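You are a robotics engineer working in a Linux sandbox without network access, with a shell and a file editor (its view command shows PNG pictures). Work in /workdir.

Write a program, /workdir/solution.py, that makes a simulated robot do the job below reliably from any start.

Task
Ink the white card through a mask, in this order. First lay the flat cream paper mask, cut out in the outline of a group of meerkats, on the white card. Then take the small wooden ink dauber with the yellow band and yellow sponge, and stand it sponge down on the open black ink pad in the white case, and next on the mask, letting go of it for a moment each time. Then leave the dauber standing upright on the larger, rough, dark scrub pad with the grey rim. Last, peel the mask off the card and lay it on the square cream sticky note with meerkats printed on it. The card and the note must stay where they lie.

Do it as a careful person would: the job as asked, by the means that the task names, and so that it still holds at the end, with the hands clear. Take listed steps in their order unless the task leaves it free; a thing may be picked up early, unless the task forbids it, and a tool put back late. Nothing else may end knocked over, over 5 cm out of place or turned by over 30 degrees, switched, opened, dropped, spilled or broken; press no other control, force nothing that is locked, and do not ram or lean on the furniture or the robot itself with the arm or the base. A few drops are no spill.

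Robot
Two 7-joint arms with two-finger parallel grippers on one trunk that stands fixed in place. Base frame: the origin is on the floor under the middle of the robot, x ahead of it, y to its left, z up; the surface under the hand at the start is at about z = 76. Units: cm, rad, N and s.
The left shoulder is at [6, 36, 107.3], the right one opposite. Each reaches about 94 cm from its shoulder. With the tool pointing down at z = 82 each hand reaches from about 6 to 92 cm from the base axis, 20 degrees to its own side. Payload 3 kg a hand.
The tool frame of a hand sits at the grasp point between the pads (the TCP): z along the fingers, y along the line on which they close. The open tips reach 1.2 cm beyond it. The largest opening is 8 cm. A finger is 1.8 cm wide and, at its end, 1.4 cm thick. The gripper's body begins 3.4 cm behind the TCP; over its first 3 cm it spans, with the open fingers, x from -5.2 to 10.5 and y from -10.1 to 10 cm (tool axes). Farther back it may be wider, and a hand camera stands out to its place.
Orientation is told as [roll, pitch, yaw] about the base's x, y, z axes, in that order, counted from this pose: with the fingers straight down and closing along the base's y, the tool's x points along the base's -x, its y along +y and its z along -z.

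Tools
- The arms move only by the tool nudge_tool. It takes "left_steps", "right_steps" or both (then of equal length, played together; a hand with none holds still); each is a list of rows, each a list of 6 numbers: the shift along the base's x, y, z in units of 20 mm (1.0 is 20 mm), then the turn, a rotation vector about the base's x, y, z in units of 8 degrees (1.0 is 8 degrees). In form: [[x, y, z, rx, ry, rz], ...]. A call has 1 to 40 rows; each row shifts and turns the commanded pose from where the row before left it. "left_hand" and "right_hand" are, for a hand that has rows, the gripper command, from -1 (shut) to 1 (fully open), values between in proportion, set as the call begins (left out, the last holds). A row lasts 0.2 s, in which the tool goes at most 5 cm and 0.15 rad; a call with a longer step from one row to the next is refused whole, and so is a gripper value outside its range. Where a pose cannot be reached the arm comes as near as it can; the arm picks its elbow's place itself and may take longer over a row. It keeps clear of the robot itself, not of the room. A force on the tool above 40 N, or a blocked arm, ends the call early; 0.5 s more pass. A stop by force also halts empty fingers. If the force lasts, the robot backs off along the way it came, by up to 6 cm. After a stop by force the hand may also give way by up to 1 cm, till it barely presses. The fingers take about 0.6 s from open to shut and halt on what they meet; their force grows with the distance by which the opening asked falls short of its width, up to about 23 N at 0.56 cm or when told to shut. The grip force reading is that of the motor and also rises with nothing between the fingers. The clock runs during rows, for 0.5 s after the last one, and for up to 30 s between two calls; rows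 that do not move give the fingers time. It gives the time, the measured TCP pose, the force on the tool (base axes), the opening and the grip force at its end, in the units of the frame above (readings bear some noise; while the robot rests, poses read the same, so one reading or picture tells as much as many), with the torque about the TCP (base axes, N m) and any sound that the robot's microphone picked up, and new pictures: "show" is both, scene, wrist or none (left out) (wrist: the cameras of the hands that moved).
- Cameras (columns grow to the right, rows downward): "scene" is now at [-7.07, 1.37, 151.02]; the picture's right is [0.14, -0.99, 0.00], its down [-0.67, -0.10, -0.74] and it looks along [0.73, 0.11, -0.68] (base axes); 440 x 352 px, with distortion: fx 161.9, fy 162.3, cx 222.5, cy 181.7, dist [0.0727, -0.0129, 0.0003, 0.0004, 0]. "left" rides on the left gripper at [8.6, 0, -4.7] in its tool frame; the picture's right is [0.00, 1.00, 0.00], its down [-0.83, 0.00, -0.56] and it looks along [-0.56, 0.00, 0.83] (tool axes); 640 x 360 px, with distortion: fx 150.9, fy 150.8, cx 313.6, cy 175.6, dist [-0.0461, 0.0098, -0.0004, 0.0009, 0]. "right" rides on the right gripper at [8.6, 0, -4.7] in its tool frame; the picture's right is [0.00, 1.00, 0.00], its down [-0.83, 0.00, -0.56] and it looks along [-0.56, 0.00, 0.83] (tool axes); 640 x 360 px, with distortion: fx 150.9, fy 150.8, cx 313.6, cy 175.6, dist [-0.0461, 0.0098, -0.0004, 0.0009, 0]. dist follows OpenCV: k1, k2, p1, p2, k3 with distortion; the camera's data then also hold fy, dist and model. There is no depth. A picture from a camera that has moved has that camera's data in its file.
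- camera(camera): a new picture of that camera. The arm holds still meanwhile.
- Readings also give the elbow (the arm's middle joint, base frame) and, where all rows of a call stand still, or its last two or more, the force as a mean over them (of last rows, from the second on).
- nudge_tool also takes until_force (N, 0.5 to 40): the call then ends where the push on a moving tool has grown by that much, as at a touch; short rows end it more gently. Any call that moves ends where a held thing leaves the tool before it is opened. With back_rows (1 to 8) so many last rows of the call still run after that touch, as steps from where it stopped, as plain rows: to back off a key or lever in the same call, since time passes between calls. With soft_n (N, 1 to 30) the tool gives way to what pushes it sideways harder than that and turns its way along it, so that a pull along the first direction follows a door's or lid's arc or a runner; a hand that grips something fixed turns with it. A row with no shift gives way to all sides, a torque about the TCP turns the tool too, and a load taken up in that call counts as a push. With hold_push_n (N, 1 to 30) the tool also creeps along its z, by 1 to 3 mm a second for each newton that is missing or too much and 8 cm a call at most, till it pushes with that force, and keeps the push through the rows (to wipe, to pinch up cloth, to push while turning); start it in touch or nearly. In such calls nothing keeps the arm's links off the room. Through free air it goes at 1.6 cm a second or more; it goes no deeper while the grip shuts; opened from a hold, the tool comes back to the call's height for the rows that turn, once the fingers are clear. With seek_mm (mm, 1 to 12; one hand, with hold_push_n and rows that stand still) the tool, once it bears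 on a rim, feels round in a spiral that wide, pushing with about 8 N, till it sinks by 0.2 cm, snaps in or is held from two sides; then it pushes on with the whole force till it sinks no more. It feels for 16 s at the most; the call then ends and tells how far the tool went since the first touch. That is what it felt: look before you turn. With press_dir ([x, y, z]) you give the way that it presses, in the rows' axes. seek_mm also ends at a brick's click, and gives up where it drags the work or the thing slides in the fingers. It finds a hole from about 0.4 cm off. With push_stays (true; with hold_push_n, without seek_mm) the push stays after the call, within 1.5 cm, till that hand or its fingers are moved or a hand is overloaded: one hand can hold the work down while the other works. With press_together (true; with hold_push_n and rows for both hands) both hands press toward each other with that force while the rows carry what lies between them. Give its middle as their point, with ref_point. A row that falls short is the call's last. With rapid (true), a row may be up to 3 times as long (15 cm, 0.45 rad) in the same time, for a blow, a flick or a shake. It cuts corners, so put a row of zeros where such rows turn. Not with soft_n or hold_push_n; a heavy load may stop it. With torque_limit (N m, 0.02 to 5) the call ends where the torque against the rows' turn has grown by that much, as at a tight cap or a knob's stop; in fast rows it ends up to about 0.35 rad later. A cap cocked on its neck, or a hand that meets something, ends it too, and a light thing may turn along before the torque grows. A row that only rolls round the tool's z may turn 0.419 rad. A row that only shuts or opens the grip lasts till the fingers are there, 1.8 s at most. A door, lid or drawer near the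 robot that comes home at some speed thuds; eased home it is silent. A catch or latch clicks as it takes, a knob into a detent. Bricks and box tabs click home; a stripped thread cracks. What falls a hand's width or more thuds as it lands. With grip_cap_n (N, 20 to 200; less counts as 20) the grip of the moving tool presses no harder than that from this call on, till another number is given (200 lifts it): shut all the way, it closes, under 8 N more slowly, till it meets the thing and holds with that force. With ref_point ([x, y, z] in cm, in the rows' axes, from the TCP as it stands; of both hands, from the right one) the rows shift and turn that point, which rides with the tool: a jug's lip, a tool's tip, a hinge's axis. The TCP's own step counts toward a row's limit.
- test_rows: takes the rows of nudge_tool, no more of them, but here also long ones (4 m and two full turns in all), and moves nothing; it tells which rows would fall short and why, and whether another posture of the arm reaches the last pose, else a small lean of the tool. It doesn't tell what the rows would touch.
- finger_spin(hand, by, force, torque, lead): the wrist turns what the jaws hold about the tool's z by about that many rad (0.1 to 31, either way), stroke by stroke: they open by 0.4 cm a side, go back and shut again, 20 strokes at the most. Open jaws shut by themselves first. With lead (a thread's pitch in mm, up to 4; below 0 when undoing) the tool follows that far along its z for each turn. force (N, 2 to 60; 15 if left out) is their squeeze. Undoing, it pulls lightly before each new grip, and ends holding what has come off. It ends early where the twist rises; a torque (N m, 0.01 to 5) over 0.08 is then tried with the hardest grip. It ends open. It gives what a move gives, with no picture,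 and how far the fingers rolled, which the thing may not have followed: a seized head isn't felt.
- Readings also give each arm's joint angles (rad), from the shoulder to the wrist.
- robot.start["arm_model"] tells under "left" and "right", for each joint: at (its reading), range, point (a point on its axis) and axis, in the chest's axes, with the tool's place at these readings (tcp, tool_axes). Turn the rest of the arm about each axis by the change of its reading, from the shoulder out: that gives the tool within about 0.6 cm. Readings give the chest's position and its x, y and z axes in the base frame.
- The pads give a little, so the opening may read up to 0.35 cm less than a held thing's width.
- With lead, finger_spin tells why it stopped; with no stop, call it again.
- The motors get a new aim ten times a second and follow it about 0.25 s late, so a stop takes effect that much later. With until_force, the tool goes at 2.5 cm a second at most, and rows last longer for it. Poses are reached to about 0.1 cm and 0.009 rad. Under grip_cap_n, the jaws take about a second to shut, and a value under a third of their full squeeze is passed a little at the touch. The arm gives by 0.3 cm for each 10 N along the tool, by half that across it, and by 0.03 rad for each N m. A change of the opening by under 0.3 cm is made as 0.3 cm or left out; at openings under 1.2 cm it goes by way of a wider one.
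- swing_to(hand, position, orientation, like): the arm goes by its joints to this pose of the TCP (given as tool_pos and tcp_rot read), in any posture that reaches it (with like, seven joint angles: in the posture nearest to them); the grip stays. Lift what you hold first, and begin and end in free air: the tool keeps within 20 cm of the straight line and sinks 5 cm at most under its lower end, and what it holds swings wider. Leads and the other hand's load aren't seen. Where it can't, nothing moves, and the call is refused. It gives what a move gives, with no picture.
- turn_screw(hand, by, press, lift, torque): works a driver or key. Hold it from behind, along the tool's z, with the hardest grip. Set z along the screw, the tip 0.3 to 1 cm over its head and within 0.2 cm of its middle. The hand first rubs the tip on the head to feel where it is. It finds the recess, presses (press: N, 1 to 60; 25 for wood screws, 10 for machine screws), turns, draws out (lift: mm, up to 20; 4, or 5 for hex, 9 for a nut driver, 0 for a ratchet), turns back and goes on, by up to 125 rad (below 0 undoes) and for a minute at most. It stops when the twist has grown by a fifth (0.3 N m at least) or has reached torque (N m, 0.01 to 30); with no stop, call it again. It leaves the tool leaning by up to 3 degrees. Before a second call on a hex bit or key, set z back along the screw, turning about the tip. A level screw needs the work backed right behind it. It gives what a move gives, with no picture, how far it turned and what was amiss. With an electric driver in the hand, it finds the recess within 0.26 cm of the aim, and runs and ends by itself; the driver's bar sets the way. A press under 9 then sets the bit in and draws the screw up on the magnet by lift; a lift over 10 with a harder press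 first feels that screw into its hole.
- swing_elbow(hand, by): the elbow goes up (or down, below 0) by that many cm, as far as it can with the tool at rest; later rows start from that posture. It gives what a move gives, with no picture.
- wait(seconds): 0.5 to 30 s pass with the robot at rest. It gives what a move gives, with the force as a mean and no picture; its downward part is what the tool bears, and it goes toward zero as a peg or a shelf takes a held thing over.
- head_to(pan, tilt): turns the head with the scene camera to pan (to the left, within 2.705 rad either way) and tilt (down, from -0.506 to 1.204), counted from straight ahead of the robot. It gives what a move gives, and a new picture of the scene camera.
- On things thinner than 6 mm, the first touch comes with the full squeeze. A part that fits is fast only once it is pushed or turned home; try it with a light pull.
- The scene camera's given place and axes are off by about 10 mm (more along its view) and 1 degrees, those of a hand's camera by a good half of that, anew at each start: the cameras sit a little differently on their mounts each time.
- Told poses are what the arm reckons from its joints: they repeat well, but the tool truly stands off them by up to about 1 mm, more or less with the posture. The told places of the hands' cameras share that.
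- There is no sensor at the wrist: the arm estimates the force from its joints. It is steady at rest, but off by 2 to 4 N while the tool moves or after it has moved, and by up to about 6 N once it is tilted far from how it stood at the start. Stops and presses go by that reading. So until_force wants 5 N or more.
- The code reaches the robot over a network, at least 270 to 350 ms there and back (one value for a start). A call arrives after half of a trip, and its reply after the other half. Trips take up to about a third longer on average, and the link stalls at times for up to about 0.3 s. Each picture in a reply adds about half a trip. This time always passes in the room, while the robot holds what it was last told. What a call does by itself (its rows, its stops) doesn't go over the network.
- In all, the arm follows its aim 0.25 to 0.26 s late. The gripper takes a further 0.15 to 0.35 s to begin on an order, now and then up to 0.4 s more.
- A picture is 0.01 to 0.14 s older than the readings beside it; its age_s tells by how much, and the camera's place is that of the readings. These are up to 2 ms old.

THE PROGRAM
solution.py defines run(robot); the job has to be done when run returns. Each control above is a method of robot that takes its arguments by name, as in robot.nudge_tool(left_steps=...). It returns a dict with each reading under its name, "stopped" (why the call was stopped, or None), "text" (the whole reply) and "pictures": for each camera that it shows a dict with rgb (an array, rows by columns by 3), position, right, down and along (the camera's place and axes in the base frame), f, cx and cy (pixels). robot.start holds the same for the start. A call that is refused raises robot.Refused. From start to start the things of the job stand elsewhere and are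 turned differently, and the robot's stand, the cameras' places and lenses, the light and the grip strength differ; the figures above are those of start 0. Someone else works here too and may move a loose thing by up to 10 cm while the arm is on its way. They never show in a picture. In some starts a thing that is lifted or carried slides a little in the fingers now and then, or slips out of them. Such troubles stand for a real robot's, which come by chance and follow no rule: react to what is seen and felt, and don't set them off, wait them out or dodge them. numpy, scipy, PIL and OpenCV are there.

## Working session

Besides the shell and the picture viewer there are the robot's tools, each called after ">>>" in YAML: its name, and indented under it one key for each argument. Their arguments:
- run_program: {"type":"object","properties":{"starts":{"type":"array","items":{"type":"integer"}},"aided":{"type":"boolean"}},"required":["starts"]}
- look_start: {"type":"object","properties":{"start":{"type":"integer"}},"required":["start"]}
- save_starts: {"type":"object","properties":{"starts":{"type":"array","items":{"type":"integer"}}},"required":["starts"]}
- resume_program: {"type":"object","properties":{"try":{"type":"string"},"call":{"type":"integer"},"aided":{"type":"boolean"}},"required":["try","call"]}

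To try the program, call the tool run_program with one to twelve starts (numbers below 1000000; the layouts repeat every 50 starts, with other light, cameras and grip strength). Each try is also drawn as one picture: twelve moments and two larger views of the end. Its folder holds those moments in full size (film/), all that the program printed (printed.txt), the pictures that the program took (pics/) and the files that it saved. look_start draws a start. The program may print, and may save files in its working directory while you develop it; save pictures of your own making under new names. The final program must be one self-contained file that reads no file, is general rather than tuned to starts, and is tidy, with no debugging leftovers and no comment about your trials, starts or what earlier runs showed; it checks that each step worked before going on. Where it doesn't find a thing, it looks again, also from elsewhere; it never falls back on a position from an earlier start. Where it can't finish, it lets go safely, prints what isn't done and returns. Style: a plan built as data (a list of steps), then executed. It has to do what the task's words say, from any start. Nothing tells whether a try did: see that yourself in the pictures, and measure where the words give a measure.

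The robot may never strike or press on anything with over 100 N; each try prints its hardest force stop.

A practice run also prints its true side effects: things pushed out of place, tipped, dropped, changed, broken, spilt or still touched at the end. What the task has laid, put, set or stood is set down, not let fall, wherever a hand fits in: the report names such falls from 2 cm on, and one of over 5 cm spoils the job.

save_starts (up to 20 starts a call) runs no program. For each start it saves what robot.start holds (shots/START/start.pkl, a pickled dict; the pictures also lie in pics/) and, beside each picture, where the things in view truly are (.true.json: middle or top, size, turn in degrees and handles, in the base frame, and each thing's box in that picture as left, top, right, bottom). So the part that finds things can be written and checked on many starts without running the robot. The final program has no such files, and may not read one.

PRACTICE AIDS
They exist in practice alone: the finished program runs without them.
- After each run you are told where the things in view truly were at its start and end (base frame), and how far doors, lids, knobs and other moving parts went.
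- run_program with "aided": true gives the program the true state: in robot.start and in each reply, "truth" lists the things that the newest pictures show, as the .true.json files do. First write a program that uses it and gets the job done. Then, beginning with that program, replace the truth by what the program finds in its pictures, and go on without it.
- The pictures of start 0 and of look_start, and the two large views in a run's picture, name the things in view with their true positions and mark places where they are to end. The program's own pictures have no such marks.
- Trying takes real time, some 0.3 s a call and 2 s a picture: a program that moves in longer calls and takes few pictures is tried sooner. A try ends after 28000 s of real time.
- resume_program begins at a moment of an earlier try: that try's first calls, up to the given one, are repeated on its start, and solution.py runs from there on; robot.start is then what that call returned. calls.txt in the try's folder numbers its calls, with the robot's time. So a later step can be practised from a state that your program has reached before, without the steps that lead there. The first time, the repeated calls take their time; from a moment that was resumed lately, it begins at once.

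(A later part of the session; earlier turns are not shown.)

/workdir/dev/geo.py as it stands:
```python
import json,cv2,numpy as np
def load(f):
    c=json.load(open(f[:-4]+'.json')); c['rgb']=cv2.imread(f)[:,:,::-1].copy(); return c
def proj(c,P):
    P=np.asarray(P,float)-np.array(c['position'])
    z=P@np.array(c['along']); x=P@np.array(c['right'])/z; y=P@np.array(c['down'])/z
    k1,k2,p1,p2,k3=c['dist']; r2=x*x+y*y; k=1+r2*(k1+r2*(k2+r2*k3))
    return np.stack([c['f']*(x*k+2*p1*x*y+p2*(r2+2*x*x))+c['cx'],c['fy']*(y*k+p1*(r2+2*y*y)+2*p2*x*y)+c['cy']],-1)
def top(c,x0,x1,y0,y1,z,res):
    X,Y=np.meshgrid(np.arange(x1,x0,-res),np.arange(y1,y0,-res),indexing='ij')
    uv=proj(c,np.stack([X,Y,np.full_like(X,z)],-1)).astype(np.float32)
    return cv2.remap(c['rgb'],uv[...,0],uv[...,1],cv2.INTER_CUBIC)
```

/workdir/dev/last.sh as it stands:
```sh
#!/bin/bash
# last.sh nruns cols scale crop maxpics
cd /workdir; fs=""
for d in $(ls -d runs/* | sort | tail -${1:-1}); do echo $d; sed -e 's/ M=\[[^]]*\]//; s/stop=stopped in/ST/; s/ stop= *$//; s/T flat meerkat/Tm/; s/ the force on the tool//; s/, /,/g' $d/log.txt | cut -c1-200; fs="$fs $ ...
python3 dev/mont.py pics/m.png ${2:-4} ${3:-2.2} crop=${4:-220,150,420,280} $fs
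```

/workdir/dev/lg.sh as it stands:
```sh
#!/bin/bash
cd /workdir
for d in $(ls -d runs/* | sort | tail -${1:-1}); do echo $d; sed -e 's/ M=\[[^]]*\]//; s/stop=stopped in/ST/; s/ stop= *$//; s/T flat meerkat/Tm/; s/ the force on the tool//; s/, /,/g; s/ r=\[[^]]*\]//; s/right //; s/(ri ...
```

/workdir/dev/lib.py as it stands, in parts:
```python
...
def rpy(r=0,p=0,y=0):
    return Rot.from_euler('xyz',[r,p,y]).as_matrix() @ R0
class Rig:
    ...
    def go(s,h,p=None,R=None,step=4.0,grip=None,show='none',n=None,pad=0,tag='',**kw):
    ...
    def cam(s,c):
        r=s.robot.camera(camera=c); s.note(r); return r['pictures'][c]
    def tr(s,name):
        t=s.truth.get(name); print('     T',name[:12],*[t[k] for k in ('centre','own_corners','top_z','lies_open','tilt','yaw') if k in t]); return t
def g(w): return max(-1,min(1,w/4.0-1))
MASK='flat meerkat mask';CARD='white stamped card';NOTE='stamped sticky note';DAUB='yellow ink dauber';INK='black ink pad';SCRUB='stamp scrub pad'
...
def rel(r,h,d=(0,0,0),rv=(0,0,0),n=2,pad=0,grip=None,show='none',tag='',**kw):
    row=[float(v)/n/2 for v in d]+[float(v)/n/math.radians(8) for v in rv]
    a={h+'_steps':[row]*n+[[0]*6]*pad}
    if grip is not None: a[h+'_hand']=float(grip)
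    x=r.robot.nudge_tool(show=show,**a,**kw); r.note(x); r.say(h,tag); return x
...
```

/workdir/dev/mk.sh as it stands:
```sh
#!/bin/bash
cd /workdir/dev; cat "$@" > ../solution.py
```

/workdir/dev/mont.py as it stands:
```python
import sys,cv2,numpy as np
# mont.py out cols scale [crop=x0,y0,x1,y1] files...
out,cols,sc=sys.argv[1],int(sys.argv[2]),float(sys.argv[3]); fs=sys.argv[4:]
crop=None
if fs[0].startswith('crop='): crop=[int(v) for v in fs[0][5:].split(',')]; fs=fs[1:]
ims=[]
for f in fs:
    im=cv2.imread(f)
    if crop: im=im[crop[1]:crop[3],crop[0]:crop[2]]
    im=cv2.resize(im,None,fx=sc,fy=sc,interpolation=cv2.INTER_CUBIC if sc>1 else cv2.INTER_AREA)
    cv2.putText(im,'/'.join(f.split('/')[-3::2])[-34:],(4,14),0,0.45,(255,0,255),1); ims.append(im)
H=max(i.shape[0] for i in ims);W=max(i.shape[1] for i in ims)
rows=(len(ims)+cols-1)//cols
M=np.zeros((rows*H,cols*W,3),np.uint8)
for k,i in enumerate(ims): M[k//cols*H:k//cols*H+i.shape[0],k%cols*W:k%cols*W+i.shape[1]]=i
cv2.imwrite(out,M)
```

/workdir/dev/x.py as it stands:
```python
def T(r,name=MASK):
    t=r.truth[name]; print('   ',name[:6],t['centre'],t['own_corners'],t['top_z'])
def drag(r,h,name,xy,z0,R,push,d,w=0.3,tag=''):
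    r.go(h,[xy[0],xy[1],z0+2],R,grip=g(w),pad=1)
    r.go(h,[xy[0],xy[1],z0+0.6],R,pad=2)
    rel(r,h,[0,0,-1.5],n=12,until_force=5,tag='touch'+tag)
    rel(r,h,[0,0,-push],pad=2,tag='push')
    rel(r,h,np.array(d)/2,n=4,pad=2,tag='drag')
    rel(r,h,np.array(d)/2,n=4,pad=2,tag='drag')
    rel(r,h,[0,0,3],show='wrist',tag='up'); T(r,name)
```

View /workdir/pics/m.png

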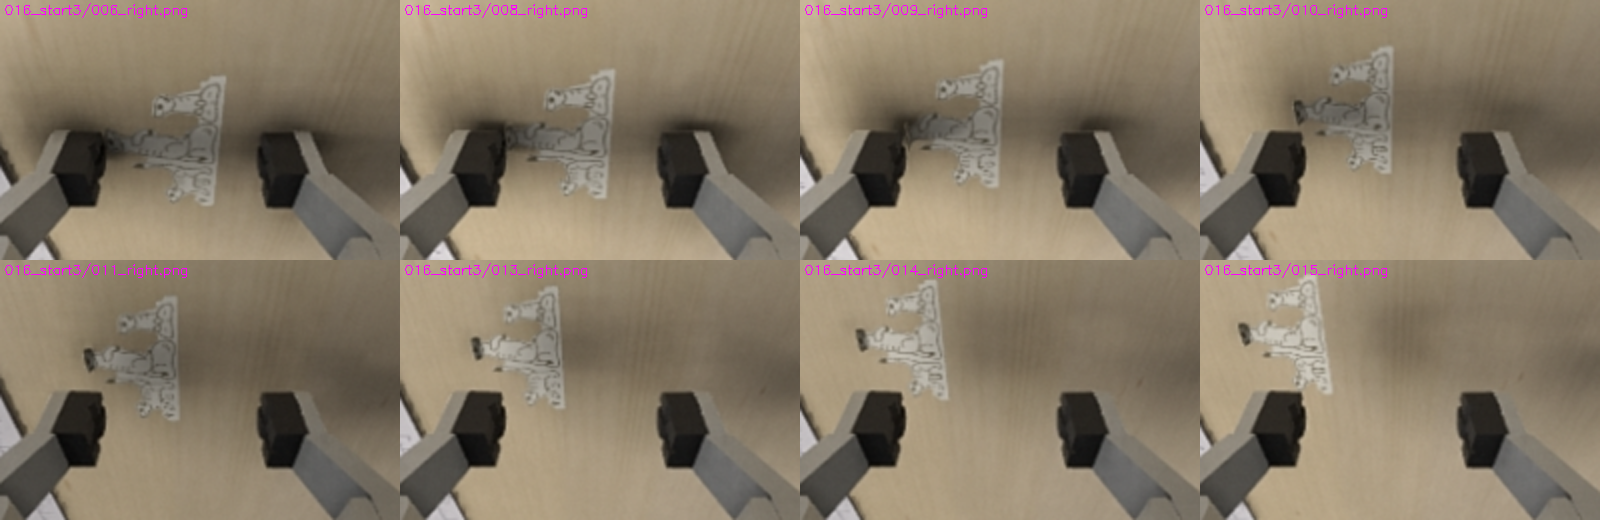

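```bash
cd /workdir; python3 dev/mont.py pics/m.png 2 8 crop=260,180,350,260 runs/016_start3/pics/006_right.png runs/016_start3/pics/008_right.png runs/016_start3/pics/009_right.png runs/016_start3/pics/010_right.png; cat runs/016_start3/pics/006_right.json | head -c 600; ls runs/016_start3/pics
```

```text
{"position": [41.13, -9.36, 81.68], "right": [-1.0, 0.0012, 0.0009], "down": [0.0015, 0.8281, 0.5604], "along": [-0.0001, 0.5604, -0.8281], "f": 150.9, "cx": 313.6, "cy": 175.6, "fy": 150.8, "dist": [-0.0461, 0.0098, -0.0004, 0.0009, 0], "model": "radial", "age_s": 0.054}000_left.json
000_left.png
000_right.json
000_right.png
000_scene.json
000_scene.png
006_right.json
006_right.png
008_right.json
008_right.png
009_right.json
009_right.png
010_right.json
010_right.png
011_right.json
011_right.png
013_right.json
013_right.png
014_right.json
014_right.png
015_right.json
015_right.png
```

View /workdir/pics/m.png

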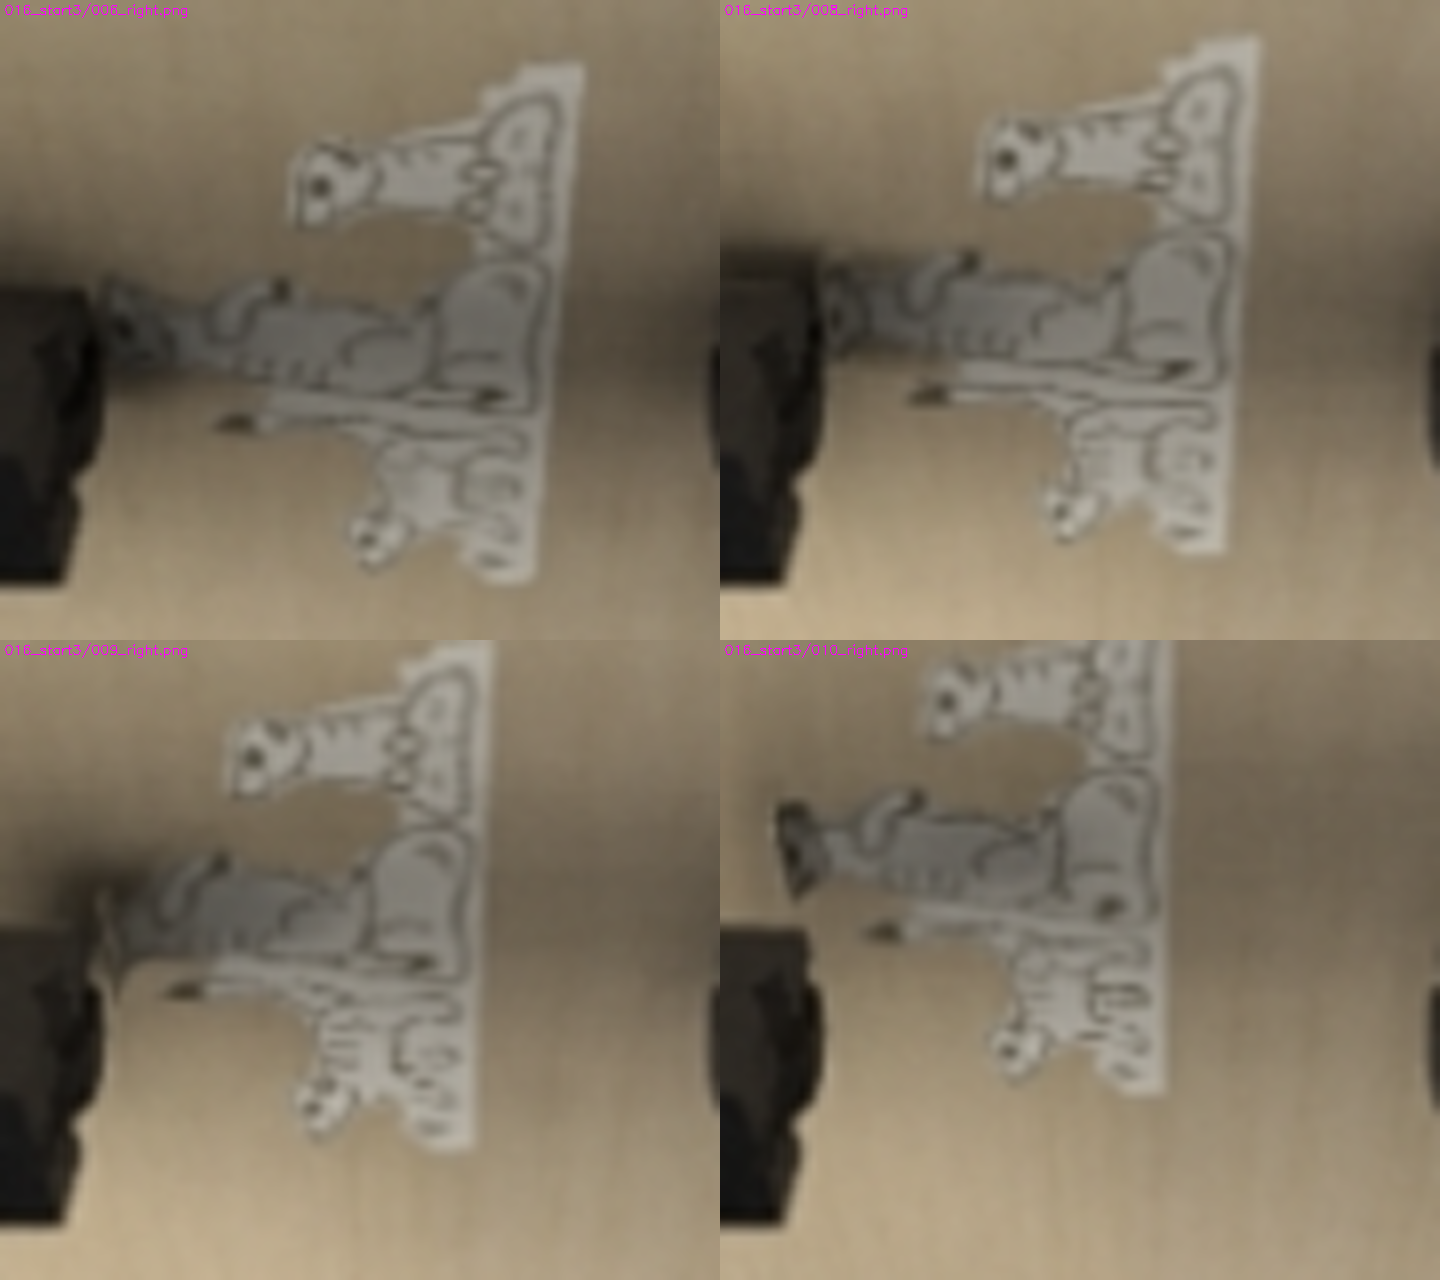

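```bash
cd /workdir/dev; cat > e13.py <<'EOF'
def run(robot):
    r=Rig(robot); h='right'
    r.go('left',[50,35,105])
    m=np.array(r.tr(MASK)['centre'])
    w=5.2; R=rpy(0,0,math.pi/2)
    c=[m[0]+2.75+0.6-w/2,m[1]-0.5]
    r.go(h,c+[79],R,grip=g(w),pad=2)
    r.go(h,c+[77.7],R,pad=2)
    rel(r,h,[0,0,-1.5],n=12,until_force=5,tag='touch')
    for k in range(4):
        rel(r,h,[0.35,0,0],n=3,show='wrist' if k>1 else 'none',tag='base'); r.cam('right'); T(r)
    rel(r,h,[-0.9,0,0],n=4,tag='back')
    for k in range(4):
        rel(r,h,[-0.15,0,0],n=2,show='wrist',tag='adv'); T(r)
    for d in ([-0.1,0,0.3],[-0.15,0,0.5],[-0.3,0,0.7],[-0.5,0,0.7],[-0.7,0,0.7],[-0.8,0,0.5]):
        rel(r,h,d,n=3,show='wrist',tag='up'); T(r)
EOF
./mk.sh lib.py x.py e13.py
```

```text
(no output)
```

>>> run_program:
  starts: [3]
  aided: true

```text
start 3: the program ran to its end; ended at 34 s after 23 calls; force stops 0; side effects: none; picture: runs/017_start3/film.png
truly, at the start (base frame, cm): flat meerkat mask middle [41.4, 0.0, 76.0], its own corners [[40.0, 3.4, 76.0], [40.0, -3.4, 76.0], [43.9, -1.2, 76.0], [44.1, -0.1, 76.0]], 100% lying open; white stamped card middle [55.9, 5.6, 76.3], its own corners [[50.8, 11.9, 76.3], [50.8, -0.8, 76.3], [61.0, -0.8, 76.3], [61.0, 11.9, 76.3]], 100% lying open; yellow ink dauber middle [34.3, -23.3, 78.5], turned 70.0 degrees; black ink pad middle [69.3, -16.2, 77.7], turned -84.0 degrees; stamp scrub pad middle [30.8, 41.6, 76.7], turned -180.0 degrees; stamped sticky note middle [53.8, -9.3, 76.5], its own corners [[50.0, -5.5, 76.3], [50.0, -13.1, 76.3], [57.6, -13.0, 76.8], [57.5, -5.4, 76.8]], 100% lying open; ink pad lid middle [69.3, -16.2, 76.7], turned -84.0 degrees; grid paper pad middle [61.7, -2.1, 76.1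], turned -90.0 degrees; meerkat stamp middle [69.1, 9.4, 78.3], turned -87.0 degrees; large acrylic block middle [69.8, 8.9, 77.1], turned -86.0 degrees; cream card middle [51.5, -46.0, 76.0], its own corners [[47.5, -41.0, 76.0], [48.1, -51.4, 76.0], [55.5, -51.0, 76.0], [54.9, -40.6, 76.0]], 100% lying open; lid of the red ink pad middle [64.7, -45.0, 77.7], turned to -0.0 degrees (shut 0.0, open 170.0); red ink pad middle [65.0, -45.0, 76.7], turned -90.0 degrees; blue cap middle [71.0, 43.0, 77.6], turned -90.0 degrees; blue ink cube middle [71.0, 43.0, 76.8], turned -90.0 degrees; small acrylic block middle [87.0, 20.0, 76.8], turned -95.0 degrees
truly, at the end (base frame, cm): flat meerkat mask middle [42.3, 0.1, 76.0], its own corners [[40.5, 3.3, 76.0], [41.1, -3.3, 76.0], [44.6, -0.8, 76.0], [44.6, 0.3, 76.0]], 100% lying open; white stamped card middle [55.9, 5.6, 76.3], its own corners [[50.8, 11.9, 76.3], [50.8, -0.8, 76.3], [61.0, -0.8, 76.3], [61.0, 11.9, 76.3]], 100% lying open; yellow ink dauber middle [34.3, -23.3, 78.5], turned 70.0 degrees; black ink pad middle [69.3, -16.2, 77.7], turned -84.0 degrees; stamp scrub pad middle [30.8, 41.6, 76.7], turned -180.0 degrees; stamped sticky note middle [53.8, -9.3, 76.5], its own corners [[50.0, -5.5, 76.3], [50.0, -13.1, 76.3], [57.6, -13.0, 76.8], [57.5, -5.4, 76.8]], 100% lying open; grid paper pad middle [61.7, -2.1, 76.1], turned -90.0 degrees; meerkat stamp middle [69.1, 9.4, 78.3], turned -87.0 degrees; large acrylic block middle [69.8, 8.9, 77.1], turned -86.0 degrees; ink pad lid middle [69.3, -16.2, 76.7], turned -84.0 degrees; blue cap middle [71.0, 43.0, 77.6], turned -90.0 degrees; blue ink cube middle [71.0, 43.0, 76.8], turned -90.0 degrees; red cap middle [69.0, 50.0, 77.6], turned -90.0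 degrees; red ink cube middle [69.0, 50.0, 76.8], turned -90.0 degrees; disc magnet middle [51.3, 63.6, 77.4], turned -90.0 degrees; disc magnet middle [54.0, 63.6, 77.4], turned -90.0 degrees
truly, parts that move: lid of the red ink pad turns from 0 (shut) to 170 (open) degrees: -0 at the start, -0 to -0 on the way, -0 at the end
```

```bash
/workdir/dev/lg.sh
```

```text
runs/017_start3
     Tm [41.4,0.0,76.0] [[40.0,3.4,76.0],[40.0,-3.4,76.0],[43.9,-1.2,76.0],[44.1,-0.1,76.0]] 76.0 1.0
touch      p=[42.21,-0.54,77.18] F=[0.3,0.6,2.1] w=5.22 g=0.1 ST row 7 : 
base       p=[42.47,-0.55,77.18] F=[0.1,0.2,1.9] w=5.22 g=0.1
    flat m [41.4,0.0,76.0] [[40.0,3.4,76.0],[40.0,-3.4,76.0],[43.9,-1.2,76.0],[44.1,-0.1,76.0]] 76.0
base       p=[42.84,-0.5,77.18] F=[-1.6,0.2,2.9] w=5.22 g=0.2
    flat m [41.7,0.0,76.0] [[40.2,3.4,76.0],[40.3,-3.3,76.0],[44.2,-1.1,76.0],[44.5,0.0,76.0]] 76.0
base       p=[43.22,-0.48,77.2] F=[-0.2,1.6,1.6] w=5.22 g=0.3
    flat m [42.0,0.1,76.0] [[40.4,3.4,76.0],[40.7,-3.3,76.0],[44.6,-0.9,76.0],[44.8,0.2,76.0]] 76.0
base       p=[43.58,-0.49,77.22] F=[-0.5,2.0,1.9] w=5.22 g=0.2
    flat m [42.3,0.1,76.0] [[40.5,3.3,76.0],[41.1,-3.3,76.0],[44.9,-0.8,76.0],[45.0,0.4,76.0]] 76.0
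back       p=[42.74,-0.57,77.19] F=[-0.1,0.2,0.5] w=5.22 g=0.0
adv        p=[42.58,-0.46,77.2] F=[1.6,0.0,0.2] w=5.22 g=0.1
    flat m [42.3,0.1,76.0] [[40.5,3.3,76.0],[41.1,-3.3,76.0],[44.9,-0.8,76.0],[45.0,0.4,76.0]] 76.0
adv        p=[42.44,-0.49,77.2] F=[1.8,0.5,0.3] w=5.22 g=0.0
    flat m [42.3,0.1,76.0] [[40.5,3.3,76.0],[41.1,-3.3,76.0],[44.9,-0.8,76.0],[45.0,0.4,76.0]] 76.0
adv        p=[42.25,-0.5,77.2] F=[1.5,0.0,0.9] w=5.22 g=0.5
    flat m [42.3,0.1,76.0] [[40.5,3.3,76.0],[41.1,-3.3,76.0],[44.8,-0.8,76.0],[44.8,0.3,76.0]] 76.0
adv        p=[42.09,-0.51,77.2] F=[0.1,1.2,0.7] w=5.22 g=0.4
    flat m [42.3,0.1,76.0] [[40.5,3.3,76.0],[41.1,-3.3,76.0],[44.7,-0.8,76.0],[44.7,0.3,76.0]] 76.0
up         p=[42.04,-0.52,77.49] F=[1.4,0.8,1.8] w=5.22 g=0.0
    flat m [42.3,0.1,76.0] [[40.5,3.3,76.0],[41.1,-3.3,76.0],[44.6,-0.8,76.0],[44.6,0.3,76.0]] 76.0
up         p=[41.9,-0.54,77.98] F=[1.9,0.2,1.7] w=5.22 g=0.0
    flat m [42.3,0.1,76.0] [[40.5,3.3,76.0],[41.1,-3.3,76.0],[44.6,-0.8,76.0],[44.6,0.3,76.0]] 76.0
up         p=[41.51,-0.52,78.67] F=[1.2,1.3,0.7] w=5.22 g=0.0
    flat m [42.3,0.1,76.0] [[40.5,3.3,76.0],[41.1,-3.3,76.0],[44.6,-0.8,76.0],[44.6,0.3,76.0]] 76.0
up         p=[41.03,-0.57,79.33] F=[1.3,0.4,1.5] w=5.22 g=0.2
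    flat m [42.3,0.1,76.0] [[40.5,3.3,76.0],[41.1,-3.3,76.0],[44.6,-0.8,76.0],[44.6,0.3,76.0]] 76.0
up         p=[40.36,-0.52,80.0] F=[1.6,-0.2,-0.1] w=5.22 g=0.1
    flat m [42.3,0.1,76.0] [[40.5,3.3,76.0],[41.1,-3.3,76.0],[44.6,-0.8,76.0],[44.6,0.3,76.0]] 76.0
up         p=[39.48,-0.5,80.58] F=[0.9,1.1,0.7] w=5.22 g=0.0
    flat m [42.3,0.1,76.0] [[40.5,3.3,76.0],[41.1,-3.3,76.0],[44.6,-0.8,76.0],[44.6,0.3,76.0]] 76.0
```

```bash
cd /workdir; ls runs/017_start3/pics/*right.png | tr '\n' ' '; cat > /tmp/a.py <<'EOF'
import sys; sys.path.insert(0,'/workdir/dev')
from geo import *
import glob
fs=sorted(glob.glob('/workdir/runs/017_start3/pics/*right.png'))
out=[]
for f in [fs[6],fs[7],fs[10],fs[11],fs[13]]:
    c=load(f); im=top(c,40,46.5,-3.5,3.5,76.05,0.02); im=np.clip(im*1.6,0,255).astype(np.uint8)
    cv2.putText(im,f[-13:],(5,20),0,0.6,(255,0,255)); out.append(im)
cv2.imwrite('/workdir/pics/m.png',np.hstack(out)[:,:,::-1])
EOF
python3 /tmp/a.py
```

```text
runs/017_start3/pics/000_right.png runs/017_start3/pics/008_right.png runs/017_start3/pics/010_right.png runs/017_start3/pics/011_right.png runs/017_start3/pics/012_right.png runs/017_start3/pics/013_right.png runs/017_start3/pics/015_right.png runs/017_start3/pics/017_right.png runs/017_start3/pics/018_right.png runs/017_start3/pics/019_right.png runs/017_start3/pics/021_right.png runs/017_start3/pics/022_right.png runs/017_start3/pics/023_right.png runs/017_start3/pics/024_right.png runs/017_start3/pics/026_right.png runs/017_start3/pics/027_right.png runs/017_start3/pics/028_right.png 
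```

View /workdir/pics/m.png

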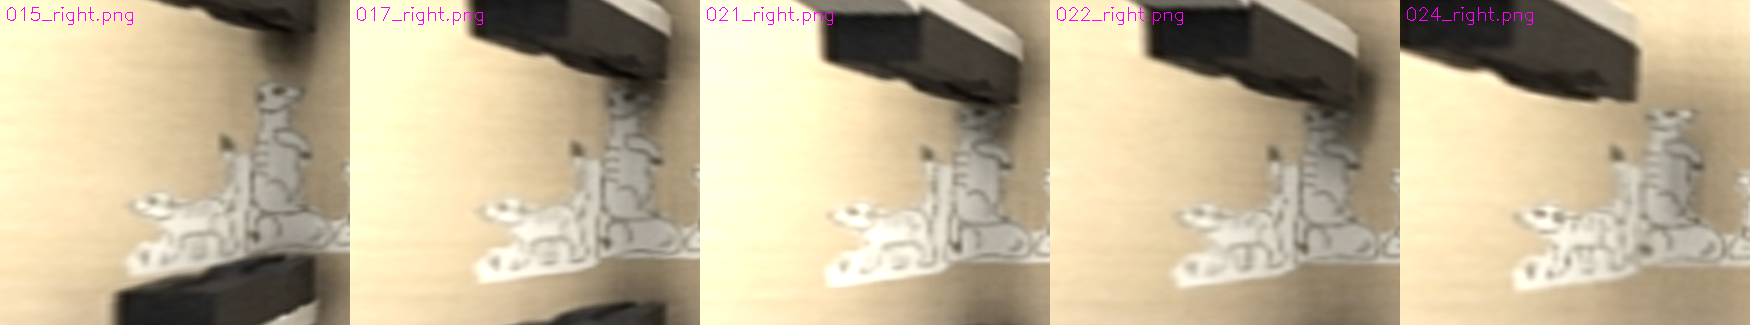

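```bash
cd /workdir/dev; cat > e14.py <<'EOF'
def run(robot):
    r=Rig(robot); h='right'
    r.go(h,[57.5,5.6,82.5],rpy(),pad=5,show='wrist'); T(r)
    for d in ([-0.8,0,-1.0],[-1.2,0,-1.0],[-0.8,0,-1.0],[-0.5,0,-1.0],[-0.2,0,-0.6]):
        rel(r,h,d,n=3,show='wrist',tag='lay'); T(r)
    rel(r,h,[0,0,-1],n=8,until_force=5,tag='touch')
    rel(r,h,[0,0,0.1],n=2,tag='')
    rel(r,h,n=3,grip=g(7.6),show='wrist',tag='open'); T(r); T(r,CARD)
    rel(r,h,[0,0,3],n=3,show='wrist',tag='up'); T(r); T(r,CARD)
    m=np.array(r.truth[MASK]['centre'])
    drag(r,h,MASK,m[:2]+[-0.2,0],77.7,rpy(),0.12,[0,1.0,0],tag='flat'); T(r,CARD)
    m=np.array(r.truth[MASK]['own_corners']); c=(m[0]+m[1])/2
    r.go(h,[c[0]+0.5,c[1],79],rpy(),grip=g(7.6),pad=2)
    r.go(h,[c[0]+0.5,c[1],78],rpy(),pad=2)
    rel(r,h,[0,0,-1.5],n=12,until_force=5,tag='touch')
    rel(r,h,n=3,grip=g(6.4),show='wrist',tag='sq'); T(r); T(r,CARD)
    rel(r,h,[0,0,0.8],n=3,show='wrist',tag='lift'); T(r); T(r,CARD)
    rel(r,h,[0,0,4],n=5,show='wrist',tag='lift'); T(r); T(r,CARD)
EOF
./mk.sh lib.py x.py e14.py; tail -3 ../runs/015_start3/calls.txt | cut -c1-200
```

```text
14 26.8 s nudge_tool
15 28.3 s nudge_tool
16 30.3 s nudge_tool
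```

>>> resume_program:
  try: "015_start3"
  call: 16
  aided: true

```text
start 3: the program ran to its end; ended at 72 s after 23 calls; force stops 0; side effects: none; picture: runs/018_start3/film.png
truly, at the start (base frame, cm): flat meerkat mask middle [41.4, 0.0, 76.0], its own corners [[40.0, 3.4, 76.0], [40.0, -3.4, 76.0], [43.9, -1.2, 76.0], [44.1, -0.1, 76.0]], 100% lying open; white stamped card middle [55.9, 5.6, 76.3], its own corners [[50.8, 11.9, 76.3], [50.8, -0.8, 76.3], [61.0, -0.8, 76.3], [61.0, 11.9, 76.3]], 100% lying open; yellow ink dauber middle [34.3, -23.3, 78.5], turned 70.0 degrees; black ink pad middle [69.3, -16.2, 77.7], turned -84.0 degrees; stamp scrub pad middle [30.8, 41.6, 76.7], turned -180.0 degrees; stamped sticky note middle [53.8, -9.3, 76.5], its own corners [[50.0, -5.5, 76.3], [50.0, -13.1, 76.3], [57.6, -13.0, 76.8], [57.5, -5.4, 76.8]], 100% lying open; ink pad lid middle [69.3, -16.2, 76.7], turned -84.0 degrees; grid paper pad middle [61.7, -2.1, 76.1], turned -90.0 degrees; meerkat stamp middle [69.1, 9.4, 78.3], turned -87.0 degrees; large acrylic block middle [69.8, 8.9, 77.1], turned -86.0 degrees; cream card middle [51.5, -46.0, 76.0], its own corners [[47.5, -41.0, 76.0], [48.1, -51.4, 76.0], [55.5, -51.0, 76.0], [54.9, -40.6, 76.0]], 100% lying open; lid of the red ink pad middle [64.7, -45.0, 77.7], turned to -0.0 degrees (shut 0.0, open 170.0); red ink pad middle [65.0, -45.0, 76.7], turned -90.0 degrees; blue cap middle [71.0, 43.0, 77.6], turned -90.0 degrees; blue ink cube middle [71.0, 43.0, 76.8], turned -90.0 degrees; small acrylic block middle [87.0, 20.0, 76.8], turned -95.0 degrees
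truly, at the end (base frame, cm): flat meerkat mask middle [54.8, 6.9, 76.4], its own corners [[53.4, 10.3, 76.4], [53.3, 3.6, 76.4], [57.1, 5.7, 76.5], [57.3, 6.8, 76.4]], 100% lying open; white stamped card middle [55.9, 6.9, 76.3], its own corners [[50.9, 13.2, 76.3], [50.8, 0.5, 76.3], [61.0, 0.5, 76.3], [61.1, 13.2, 76.3]], 100% lying open; yellow ink dauber middle [34.3, -23.3, 78.5], turned 70.0 degrees; black ink pad middle [69.3, -16.2, 77.7], turned -84.0 degrees; stamp scrub pad middle [30.8, 41.6, 76.7], turned -180.0 degrees; stamped sticky note middle [53.8, -9.3, 76.5], its own corners [[50.0, -5.5, 76.3], [50.0, -13.1, 76.3], [57.6, -13.0, 76.8], [57.5, -5.4, 76.8]], 100% lying open; grid paper pad middle [61.7, -2.1, 76.1], turned -90.0 degrees; meerkat stamp middle [69.1, 9.4, 78.3], turned -87.0 degrees; large acrylic block middle [69.8, 8.9, 77.1], turned -86.0 degrees; ink pad lid middle [69.3, -16.2, 76.7], turned -84.0 degrees; long acrylic block middle [88.0, 6.0, 76.8], turned -87.0 degrees; blue cap middle [71.0, 43.0, 77.6], turned -90.0 degrees; blue ink cube middle [71.0, 43.0, 76.8], turned -90.0 degrees; small acrylic block middle [87.0, 20.0, 76.8], turned -95.0 degrees; grass cling stamp middle [87.6, -6.0, 76.2], turned -84.0 degrees; red cap middle [69.0, 50.0, 77.6], turned -90.0 degrees
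truly, parts that move: lid of the red ink pad turns from 0 (shut) to 170 (open) degrees: -0 at the start, -0 to -0 on the way, -0 at the end; lid of the blue ink pad turns from 0 (shut) to 170 (open) degrees: -0 at the start, -0 to -0 on the way, -0 at the end; lid of the green ink pad turns from 0 (shut) to 170 (open) degrees: -0 at the start, -0 to -0 on the way, -0 at the end
```

```bash
/workdir/dev/lg.sh;  /workdir/dev/last.sh 1 4 2.0 220,130,420,260 >/dev/null
```

```text
runs/018_start3
    flat m [57.2,5.5,79.9] [[57.0,8.8,81.4],[57.4,2.5,81.6],[56.4,4.2,77.6],[56.1,5.3,77.4]] 81.6
lay        p=[56.68,5.63,81.56] F=[-0.1,1.1,1.7] w=6.4 g=0.1
    flat m [56.4,5.5,78.9] [[56.1,8.8,80.5],[56.5,2.6,80.6],[55.6,4.2,76.6],[55.3,5.3,76.4]] 80.6
lay        p=[55.51,5.59,80.51] F=[1.3,1.4,0.6] w=6.4 g=0.1
    flat m [56.0,5.5,78.5] [[54.9,8.7,79.5],[55.1,2.5,79.7],[55.6,4.2,76.6],[55.4,5.3,76.4]] 80.0
lay        p=[54.76,5.61,79.5] F=[0.4,0.9,2.0] w=6.4 g=0.1
    flat m [55.7,5.5,78.2] [[54.2,8.7,78.5],[54.2,2.5,78.6],[57.2,4.2,76.8],[57.1,5.3,76.4]] 79.4
lay        p=[54.24,5.61,78.54] F=[-0.3,1.5,2.0] w=6.4 g=0.1
    flat m [55.2,5.5,77.7] [[53.7,8.7,77.5],[53.6,2.5,77.5],[57.1,4.2,76.7],[57.1,5.3,76.4]] 78.5
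lay        p=[54.02,5.62,77.98] F=[2.6,1.9,2.8] w=6.4 g=0.1
    flat m [54.9,5.5,77.4] [[53.5,8.7,76.9],[53.4,2.5,76.9],[57.0,4.2,76.7],[57.1,5.3,76.4]] 77.9
touch      p=[54.07,5.6,77.59] F=[1.1,1.8,2.5] w=6.4 g=0.0 ST row 6 : 
open       p=[53.98,5.61,77.7] F=[0.9,0.9,1.5] w=7.58 g=0.1
    flat m [54.7,5.6,76.6] [[53.4,9.0,76.4],[53.3,2.3,76.4],[56.9,4.3,76.7],[57.0,5.4,76.4]] 77.2
    white  [55.9,5.6,76.3] [[50.8,11.9,76.3],[50.8,-0.8,76.3],[61.0,-0.8,76.3],[61.0,11.9,76.3]] 76.3
up         p=[53.98,5.58,80.7] F=[1.3,1.8,0.1] w=7.58 g=0.1
    flat m [54.7,5.6,76.6] [[53.4,9.0,76.4],[53.3,2.3,76.4],[56.9,4.3,76.7],[57.0,5.4,76.4]] 77.2
    white  [55.9,5.6,76.3] [[50.8,11.9,76.3],[50.8,-0.8,76.3],[61.0,-0.8,76.3],[61.0,11.9,76.3]] 76.3
touchflat  p=[54.49,5.62,77.6] F=[2.3,0.3,2.3] w=0.22 g=0.0 ST row 10 : 
push       p=[54.49,5.62,77.59] F=[2.0,0.0,4.3] w=0.22 g=0.1
drag       p=[54.52,6.12,77.58] F=[2.1,0.0,4.1] w=0.22 g=0.0
drag       p=[54.44,6.57,77.59] F=[2.3,-0.1,5.0] w=0.22 g=0.5
up         p=[54.49,6.57,80.49] F=[0.3,0.4,1.5] w=0.22 g=0.0
    flat m [54.7,6.5,76.4] [[53.4,9.9,76.4],[53.2,3.2,76.4],[57.0,5.2,76.5],[57.3,6.4,76.4]] 76.8
    white  [55.9,6.5,76.3] [[50.8,12.8,76.3],[50.8,0.1,76.3],[61.0,0.1,76.3],[60.9,12.8,76.3]] 76.3
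touch      p=[53.86,6.53,77.59] F=[0.3,-0.3,1.2] w=7.58 g=0.0 ST row 7 : 
sq         p=[53.87,6.53,77.62] F=[-0.1,-0.7,2.5] w=6.36 g=0.1
    flat m [54.8,6.9,76.4] [[53.4,10.3,76.4],[53.3,3.6,76.4],[57.1,5.7,76.5],[57.3,6.8,76.4]] 76.8
    white  [55.9,6.9,76.3] [[50.9,13.2,76.3],[50.8,0.5,76.3],[61.0,0.5,76.3],[61.1,13.2,76.3]] 76.3
lift       p=[53.82,6.5,78.39] F=[-0.5,0.5,1.6] w=6.36 g=0.1
    flat m [54.8,6.9,76.4] [[53.4,10.3,76.4],[53.3,3.6,76.4],[57.1,5.7,76.5],[57.3,6.8,76.4]] 76.8
    white  [55.9,6.9,76.3] [[50.9,13.2,76.3],[50.8,0.5,76.3],[61.0,0.5,76.3],[61.1,13.2,76.3]] 76.3
lift       p=[53.87,6.47,82.36] F=[1.0,0.7,1.4] w=6.36 g=0.1
    flat m [54.8,6.9,76.4] [[53.4,10.3,76.4],[53.3,3.6,76.4],[57.1,5.7,76.5],[57.3,6.8,76.4]] 76.8
    white  [55.9,6.9,76.3] [[50.9,13.2,76.3],[50.8,0.5,76.3],[61.0,0.5,76.3],[61.1,13.2,76.3]] 76.3
```

View /workdir/pics/m.png

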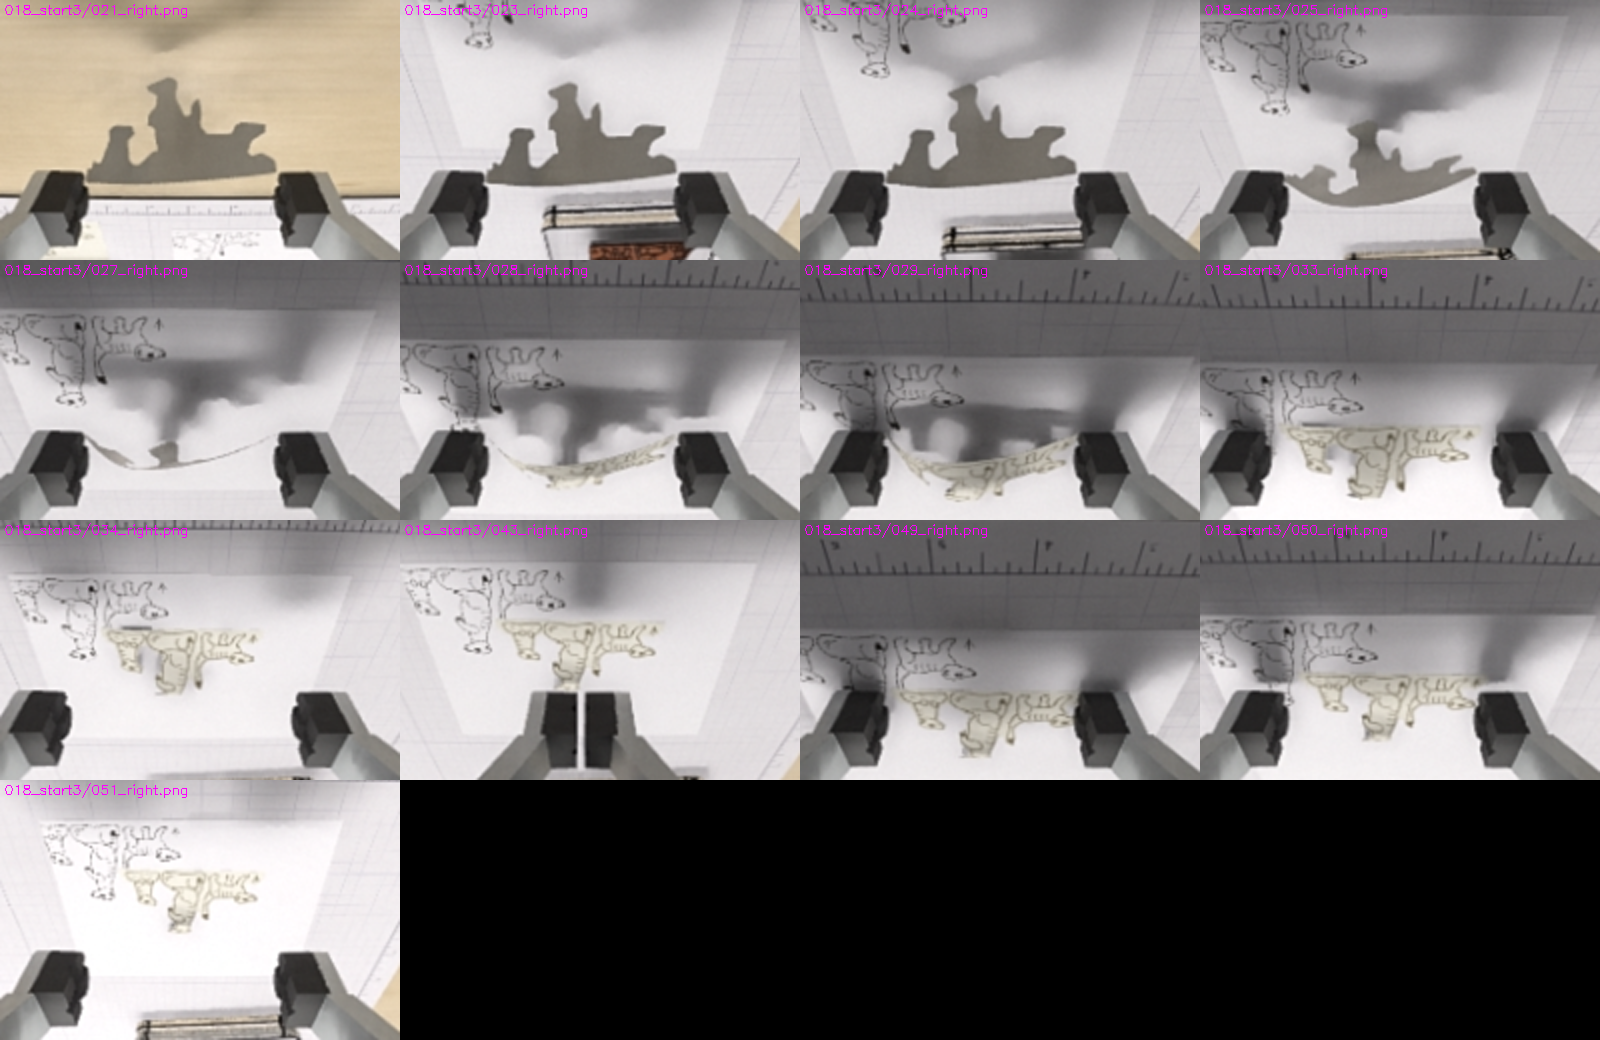

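```bash
cd /workdir/dev; cat > e13.py <<'EOF'
def run(robot):
    r=Rig(robot); h='right'
    r.go('left',[50,35,105])
    m=np.array(r.tr(MASK)['centre'])
    w=4.8; R=rpy(0,0,math.pi/2)
    c=[m[0]+2.75+0.3-w/2,m[1]-0.5]
    r.go(h,c+[79],R,grip=g(w),pad=2)
    r.go(h,c+[77.7],R,pad=2)
    rel(r,h,[0,0,-1.5],n=12,until_force=5,tag='touch')
    rel(r,h,[-0.35,0,0],n=4,show='wrist',tag='adv'); T(r)
    for d in ([-0.15,0,0.15],[-0.15,0,0.2],[-0.25,0,0.3],[-0.25,0,0.3],[-0.3,0,0.3],[-0.3,0,0.3],[-0.4,0,0.3]):
        rel(r,h,d,n=3,show='wrist',tag='up'); T(r)
    rel(r,h,[-0.3,0,-0.6],n=3,show='wrist',tag='down'); T(r)
    while w>0.1:
        w-=0.6
        rel(r,h,[0.3,0,0],n=3,grip=g(max(w,0)),show='wrist' if int(w/0.6+0.5)%3==0 else 'none',tag='close')
    T(r)
    for k in range(3):
        rel(r,h,[-0.7,0,1.2],n=3,show='wrist',tag='peel'); T(r)
    rel(r,h,[0,0,1.0],n=3,show='wrist',tag='peel'); T(r)
EOF
./mk.sh lib.py x.py e13.py
```

```text
(no output)
```

>>> run_program:
  starts: [3]
  aided: true

```text
start 3: the program ran to its end; ended at 42 s after 25 calls; force stops 0; side effects: none; picture: runs/019_start3/film.png
truly, at the start (base frame, cm): flat meerkat mask middle [41.4, 0.0, 76.0], its own corners [[40.0, 3.4, 76.0], [40.0, -3.4, 76.0], [43.9, -1.2, 76.0], [44.1, -0.1, 76.0]], 100% lying open; white stamped card middle [55.9, 5.6, 76.3], its own corners [[50.8, 11.9, 76.3], [50.8, -0.8, 76.3], [61.0, -0.8, 76.3], [61.0, 11.9, 76.3]], 100% lying open; yellow ink dauber middle [34.3, -23.3, 78.5], turned 70.0 degrees; black ink pad middle [69.3, -16.2, 77.7], turned -84.0 degrees; stamp scrub pad middle [30.8, 41.6, 76.7], turned -180.0 degrees; stamped sticky note middle [53.8, -9.3, 76.5], its own corners [[50.0, -5.5, 76.3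], [50.0, -13.1, 76.3], [57.6, -13.0, 76.8], [57.5, -5.4, 76.8]], 100% lying open; ink pad lid middle [69.3, -16.2, 76.7], turned -84.0 degrees; grid paper pad middle [61.7, -2.1, 76.1], turned -90.0 degrees; meerkat stamp middle [69.1, 9.4, 78.3], turned -87.0 degrees; large acrylic block middle [69.8, 8.9, 77.1], turned -86.0 degrees; cream card middle [51.5, -46.0, 76.0], its own corners [[47.5, -41.0, 76.0], [48.1, -51.4, 76.0], [55.5, -51.0, 76.0], [54.9, -40.6, 76.0]], 100% lying open; lid of the red ink pad middle [64.7, -45.0, 77.7], turned to -0.0 degrees (shut 0.0, open 170.0); red ink pad middle [65.0, -45.0, 76.7], turned -90.0 degrees; blue cap middle [71.0, 43.0, 77.6], turned -90.0 degrees; blue ink cube middle [71.0, 43.0, 76.8], turned -90.0 degrees; small acrylic block middle [87.0, 20.0, 76.8], turned -95.0 degrees
truly, at the end (base frame, cm): flat meerkat mask middle [41.4, 0.0, 76.0], its own corners [[40.0, 3.4, 76.0], [40.0, -3.4, 76.0], [43.7, -1.2, 76.3], [43.7, -0.1, 76.4]], 100% lying open; white stamped card middle [55.9, 5.6, 76.3], its own corners [[50.8, 11.9, 76.3], [50.8, -0.8, 76.3], [61.0, -0.8, 76.3], [61.0, 11.9, 76.3]], 100% lying open; yellow ink dauber middle [34.3, -23.3, 78.5], turned 70.0 degrees; black ink pad middle [69.3, -16.2, 77.7], turned -84.0 degrees; stamp scrub pad middle [30.8, 41.6, 76.7], turned -180.0 degrees; stamped sticky note middle [53.8, -9.3, 76.5], its own corners [[50.0, -5.5, 76.3], [50.0, -13.1, 76.3], [57.6, -13.0, 76.8], [57.5, -5.4, 76.8]], 100% lying open; grid paper pad middle [61.7, -2.1, 76.1], turned -90.0 degrees; meerkat stamp middle [69.1, 9.4, 78.3], turned -87.0 degrees; large acrylic block middle [69.8, 8.9, 77.1], turned -86.0 degrees; ink pad lid middle [69.3, -16.2, 76.7], turned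 -84.0 degrees; blue cap middle [71.0, 43.0, 77.6], turned -90.0 degrees; blue ink cube middle [71.0, 43.0, 76.8], turned -90.0 degrees; red cap middle [69.0, 50.0, 77.6], turned -90.0 degrees; red ink cube middle [69.0, 50.0, 76.8], turned -90.0 degrees; disc magnet middle [51.3, 63.6, 77.4], turned -90.0 degrees; disc magnet middle [54.0, 63.6, 77.4], turned -90.0 degrees
truly, parts that move: lid of the red ink pad turns from 0 (shut) to 170 (open) degrees: -0 at the start, -0 to -0 on the way, -0 at the end
```

```bash
/workdir/dev/lg.sh | sed 's/ F=.* w=/ w=/; s/flat m//';  /workdir/dev/last.sh 1 6 2.0 250,150,380,270 >/dev/null
```

```text
runs/019_start3
     Tm [41.4,0.0,76.0] [[40.0,3.4,76.0],[40.0,-3.4,76.0],[43.9,-1.2,76.0],[44.1,-0.1,76.0]] 76.0 1.0
touch      p=[42.1,-0.48,77.19] w=4.81 g=0.1 ST row 7 : 
adv        p=[41.73,-0.45,77.2] w=4.81 g=0.3
     [41.4,0.0,76.0] [[40.0,3.4,76.0],[40.0,-3.4,76.0],[43.9,-1.2,76.0],[44.1,-0.1,76.0]] 76.0
up         p=[41.58,-0.45,77.3] w=4.81 g=0.0
     [41.4,0.0,76.0] [[40.0,3.4,76.0],[40.0,-3.4,76.0],[43.9,-1.2,76.1],[44.0,-0.1,76.1]] 76.1
up         p=[41.38,-0.48,77.54] w=4.81 g=0.0
     [41.4,0.0,76.0] [[40.0,3.4,76.0],[40.0,-3.4,76.0],[43.7,-1.2,76.3],[43.7,-0.1,76.4]] 76.4
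up         p=[41.21,-0.46,77.88] w=4.81 g=0.2
     [41.4,0.0,76.0] [[40.0,3.4,76.0],[40.0,-3.4,76.0],[43.7,-1.2,76.3],[43.7,-0.1,76.4]] 76.4
up         p=[40.91,-0.49,78.14] w=4.81 g=0.0
     [41.4,0.0,76.0] [[40.0,3.4,76.0],[40.0,-3.4,76.0],[43.7,-1.2,76.3],[43.7,-0.1,76.4]] 76.4
up         p=[40.63,-0.5,78.4] w=4.81 g=0.0
     [41.4,0.0,76.0] [[40.0,3.4,76.0],[40.0,-3.4,76.0],[43.7,-1.2,76.3],[43.7,-0.1,76.4]] 76.4
up         p=[40.32,-0.51,78.74] w=4.81 g=0.1
     [41.4,0.0,76.0] [[40.0,3.4,76.0],[40.0,-3.4,76.0],[43.7,-1.2,76.3],[43.7,-0.1,76.4]] 76.4
up         p=[39.96,-0.45,79.01] w=4.81 g=0.1
     [41.4,0.0,76.0] [[40.0,3.4,76.0],[40.0,-3.4,76.0],[43.7,-1.2,76.3],[43.7,-0.1,76.4]] 76.4
down       p=[39.58,-0.44,78.43] w=4.81 g=0.1
     [41.4,0.0,76.0] [[40.0,3.4,76.0],[40.0,-3.4,76.0],[43.7,-1.2,76.3],[43.7,-0.1,76.4]] 76.4
close      p=[39.92,-0.51,78.47] w=4.22 g=0.2
close      p=[40.21,-0.49,78.46] w=3.59 g=0.0
close      p=[40.54,-0.48,78.44] w=3.0 g=0.0
close      p=[40.82,-0.46,78.46] w=2.41 g=0.0
close      p=[41.16,-0.5,78.48] w=1.81 g=0.2
close      p=[41.36,-0.46,78.47] w=1.18 g=0.0
close      p=[41.73,-0.44,78.48] w=0.59 g=0.1
close      p=[41.96,-0.5,78.47] w=0.0 g=19.5
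     [41.4,0.0,76.0] [[40.0,3.4,76.0],[40.0,-3.4,76.0],[43.7,-1.2,76.3],[43.7,-0.1,76.4]] 76.4
peel       p=[41.31,-0.54,79.65] w=0.0 g=19.3
     [41.4,0.0,76.0] [[40.0,3.4,76.0],[40.0,-3.4,76.0],[43.7,-1.2,76.3],[43.7,-0.1,76.4]] 76.4
peel       p=[40.68,-0.49,80.88] w=0.0 g=19.5
     [41.4,0.0,76.0] [[40.0,3.4,76.0],[40.0,-3.4,76.0],[43.7,-1.2,76.3],[43.7,-0.1,76.4]] 76.4
peel       p=[39.92,-0.53,82.1] w=0.0 g=20.3
     [41.4,0.0,76.0] [[40.0,3.4,76.0],[40.0,-3.4,76.0],[43.7,-1.2,76.3],[43.7,-0.1,76.4]] 76.4
peel       p=[39.92,-0.5,83.06] w=0.0 g=20.0
     [41.4,0.0,76.0] [[40.0,3.4,76.0],[40.0,-3.4,76.0],[43.7,-1.2,76.3],[43.7,-0.1,76.4]] 76.4
```

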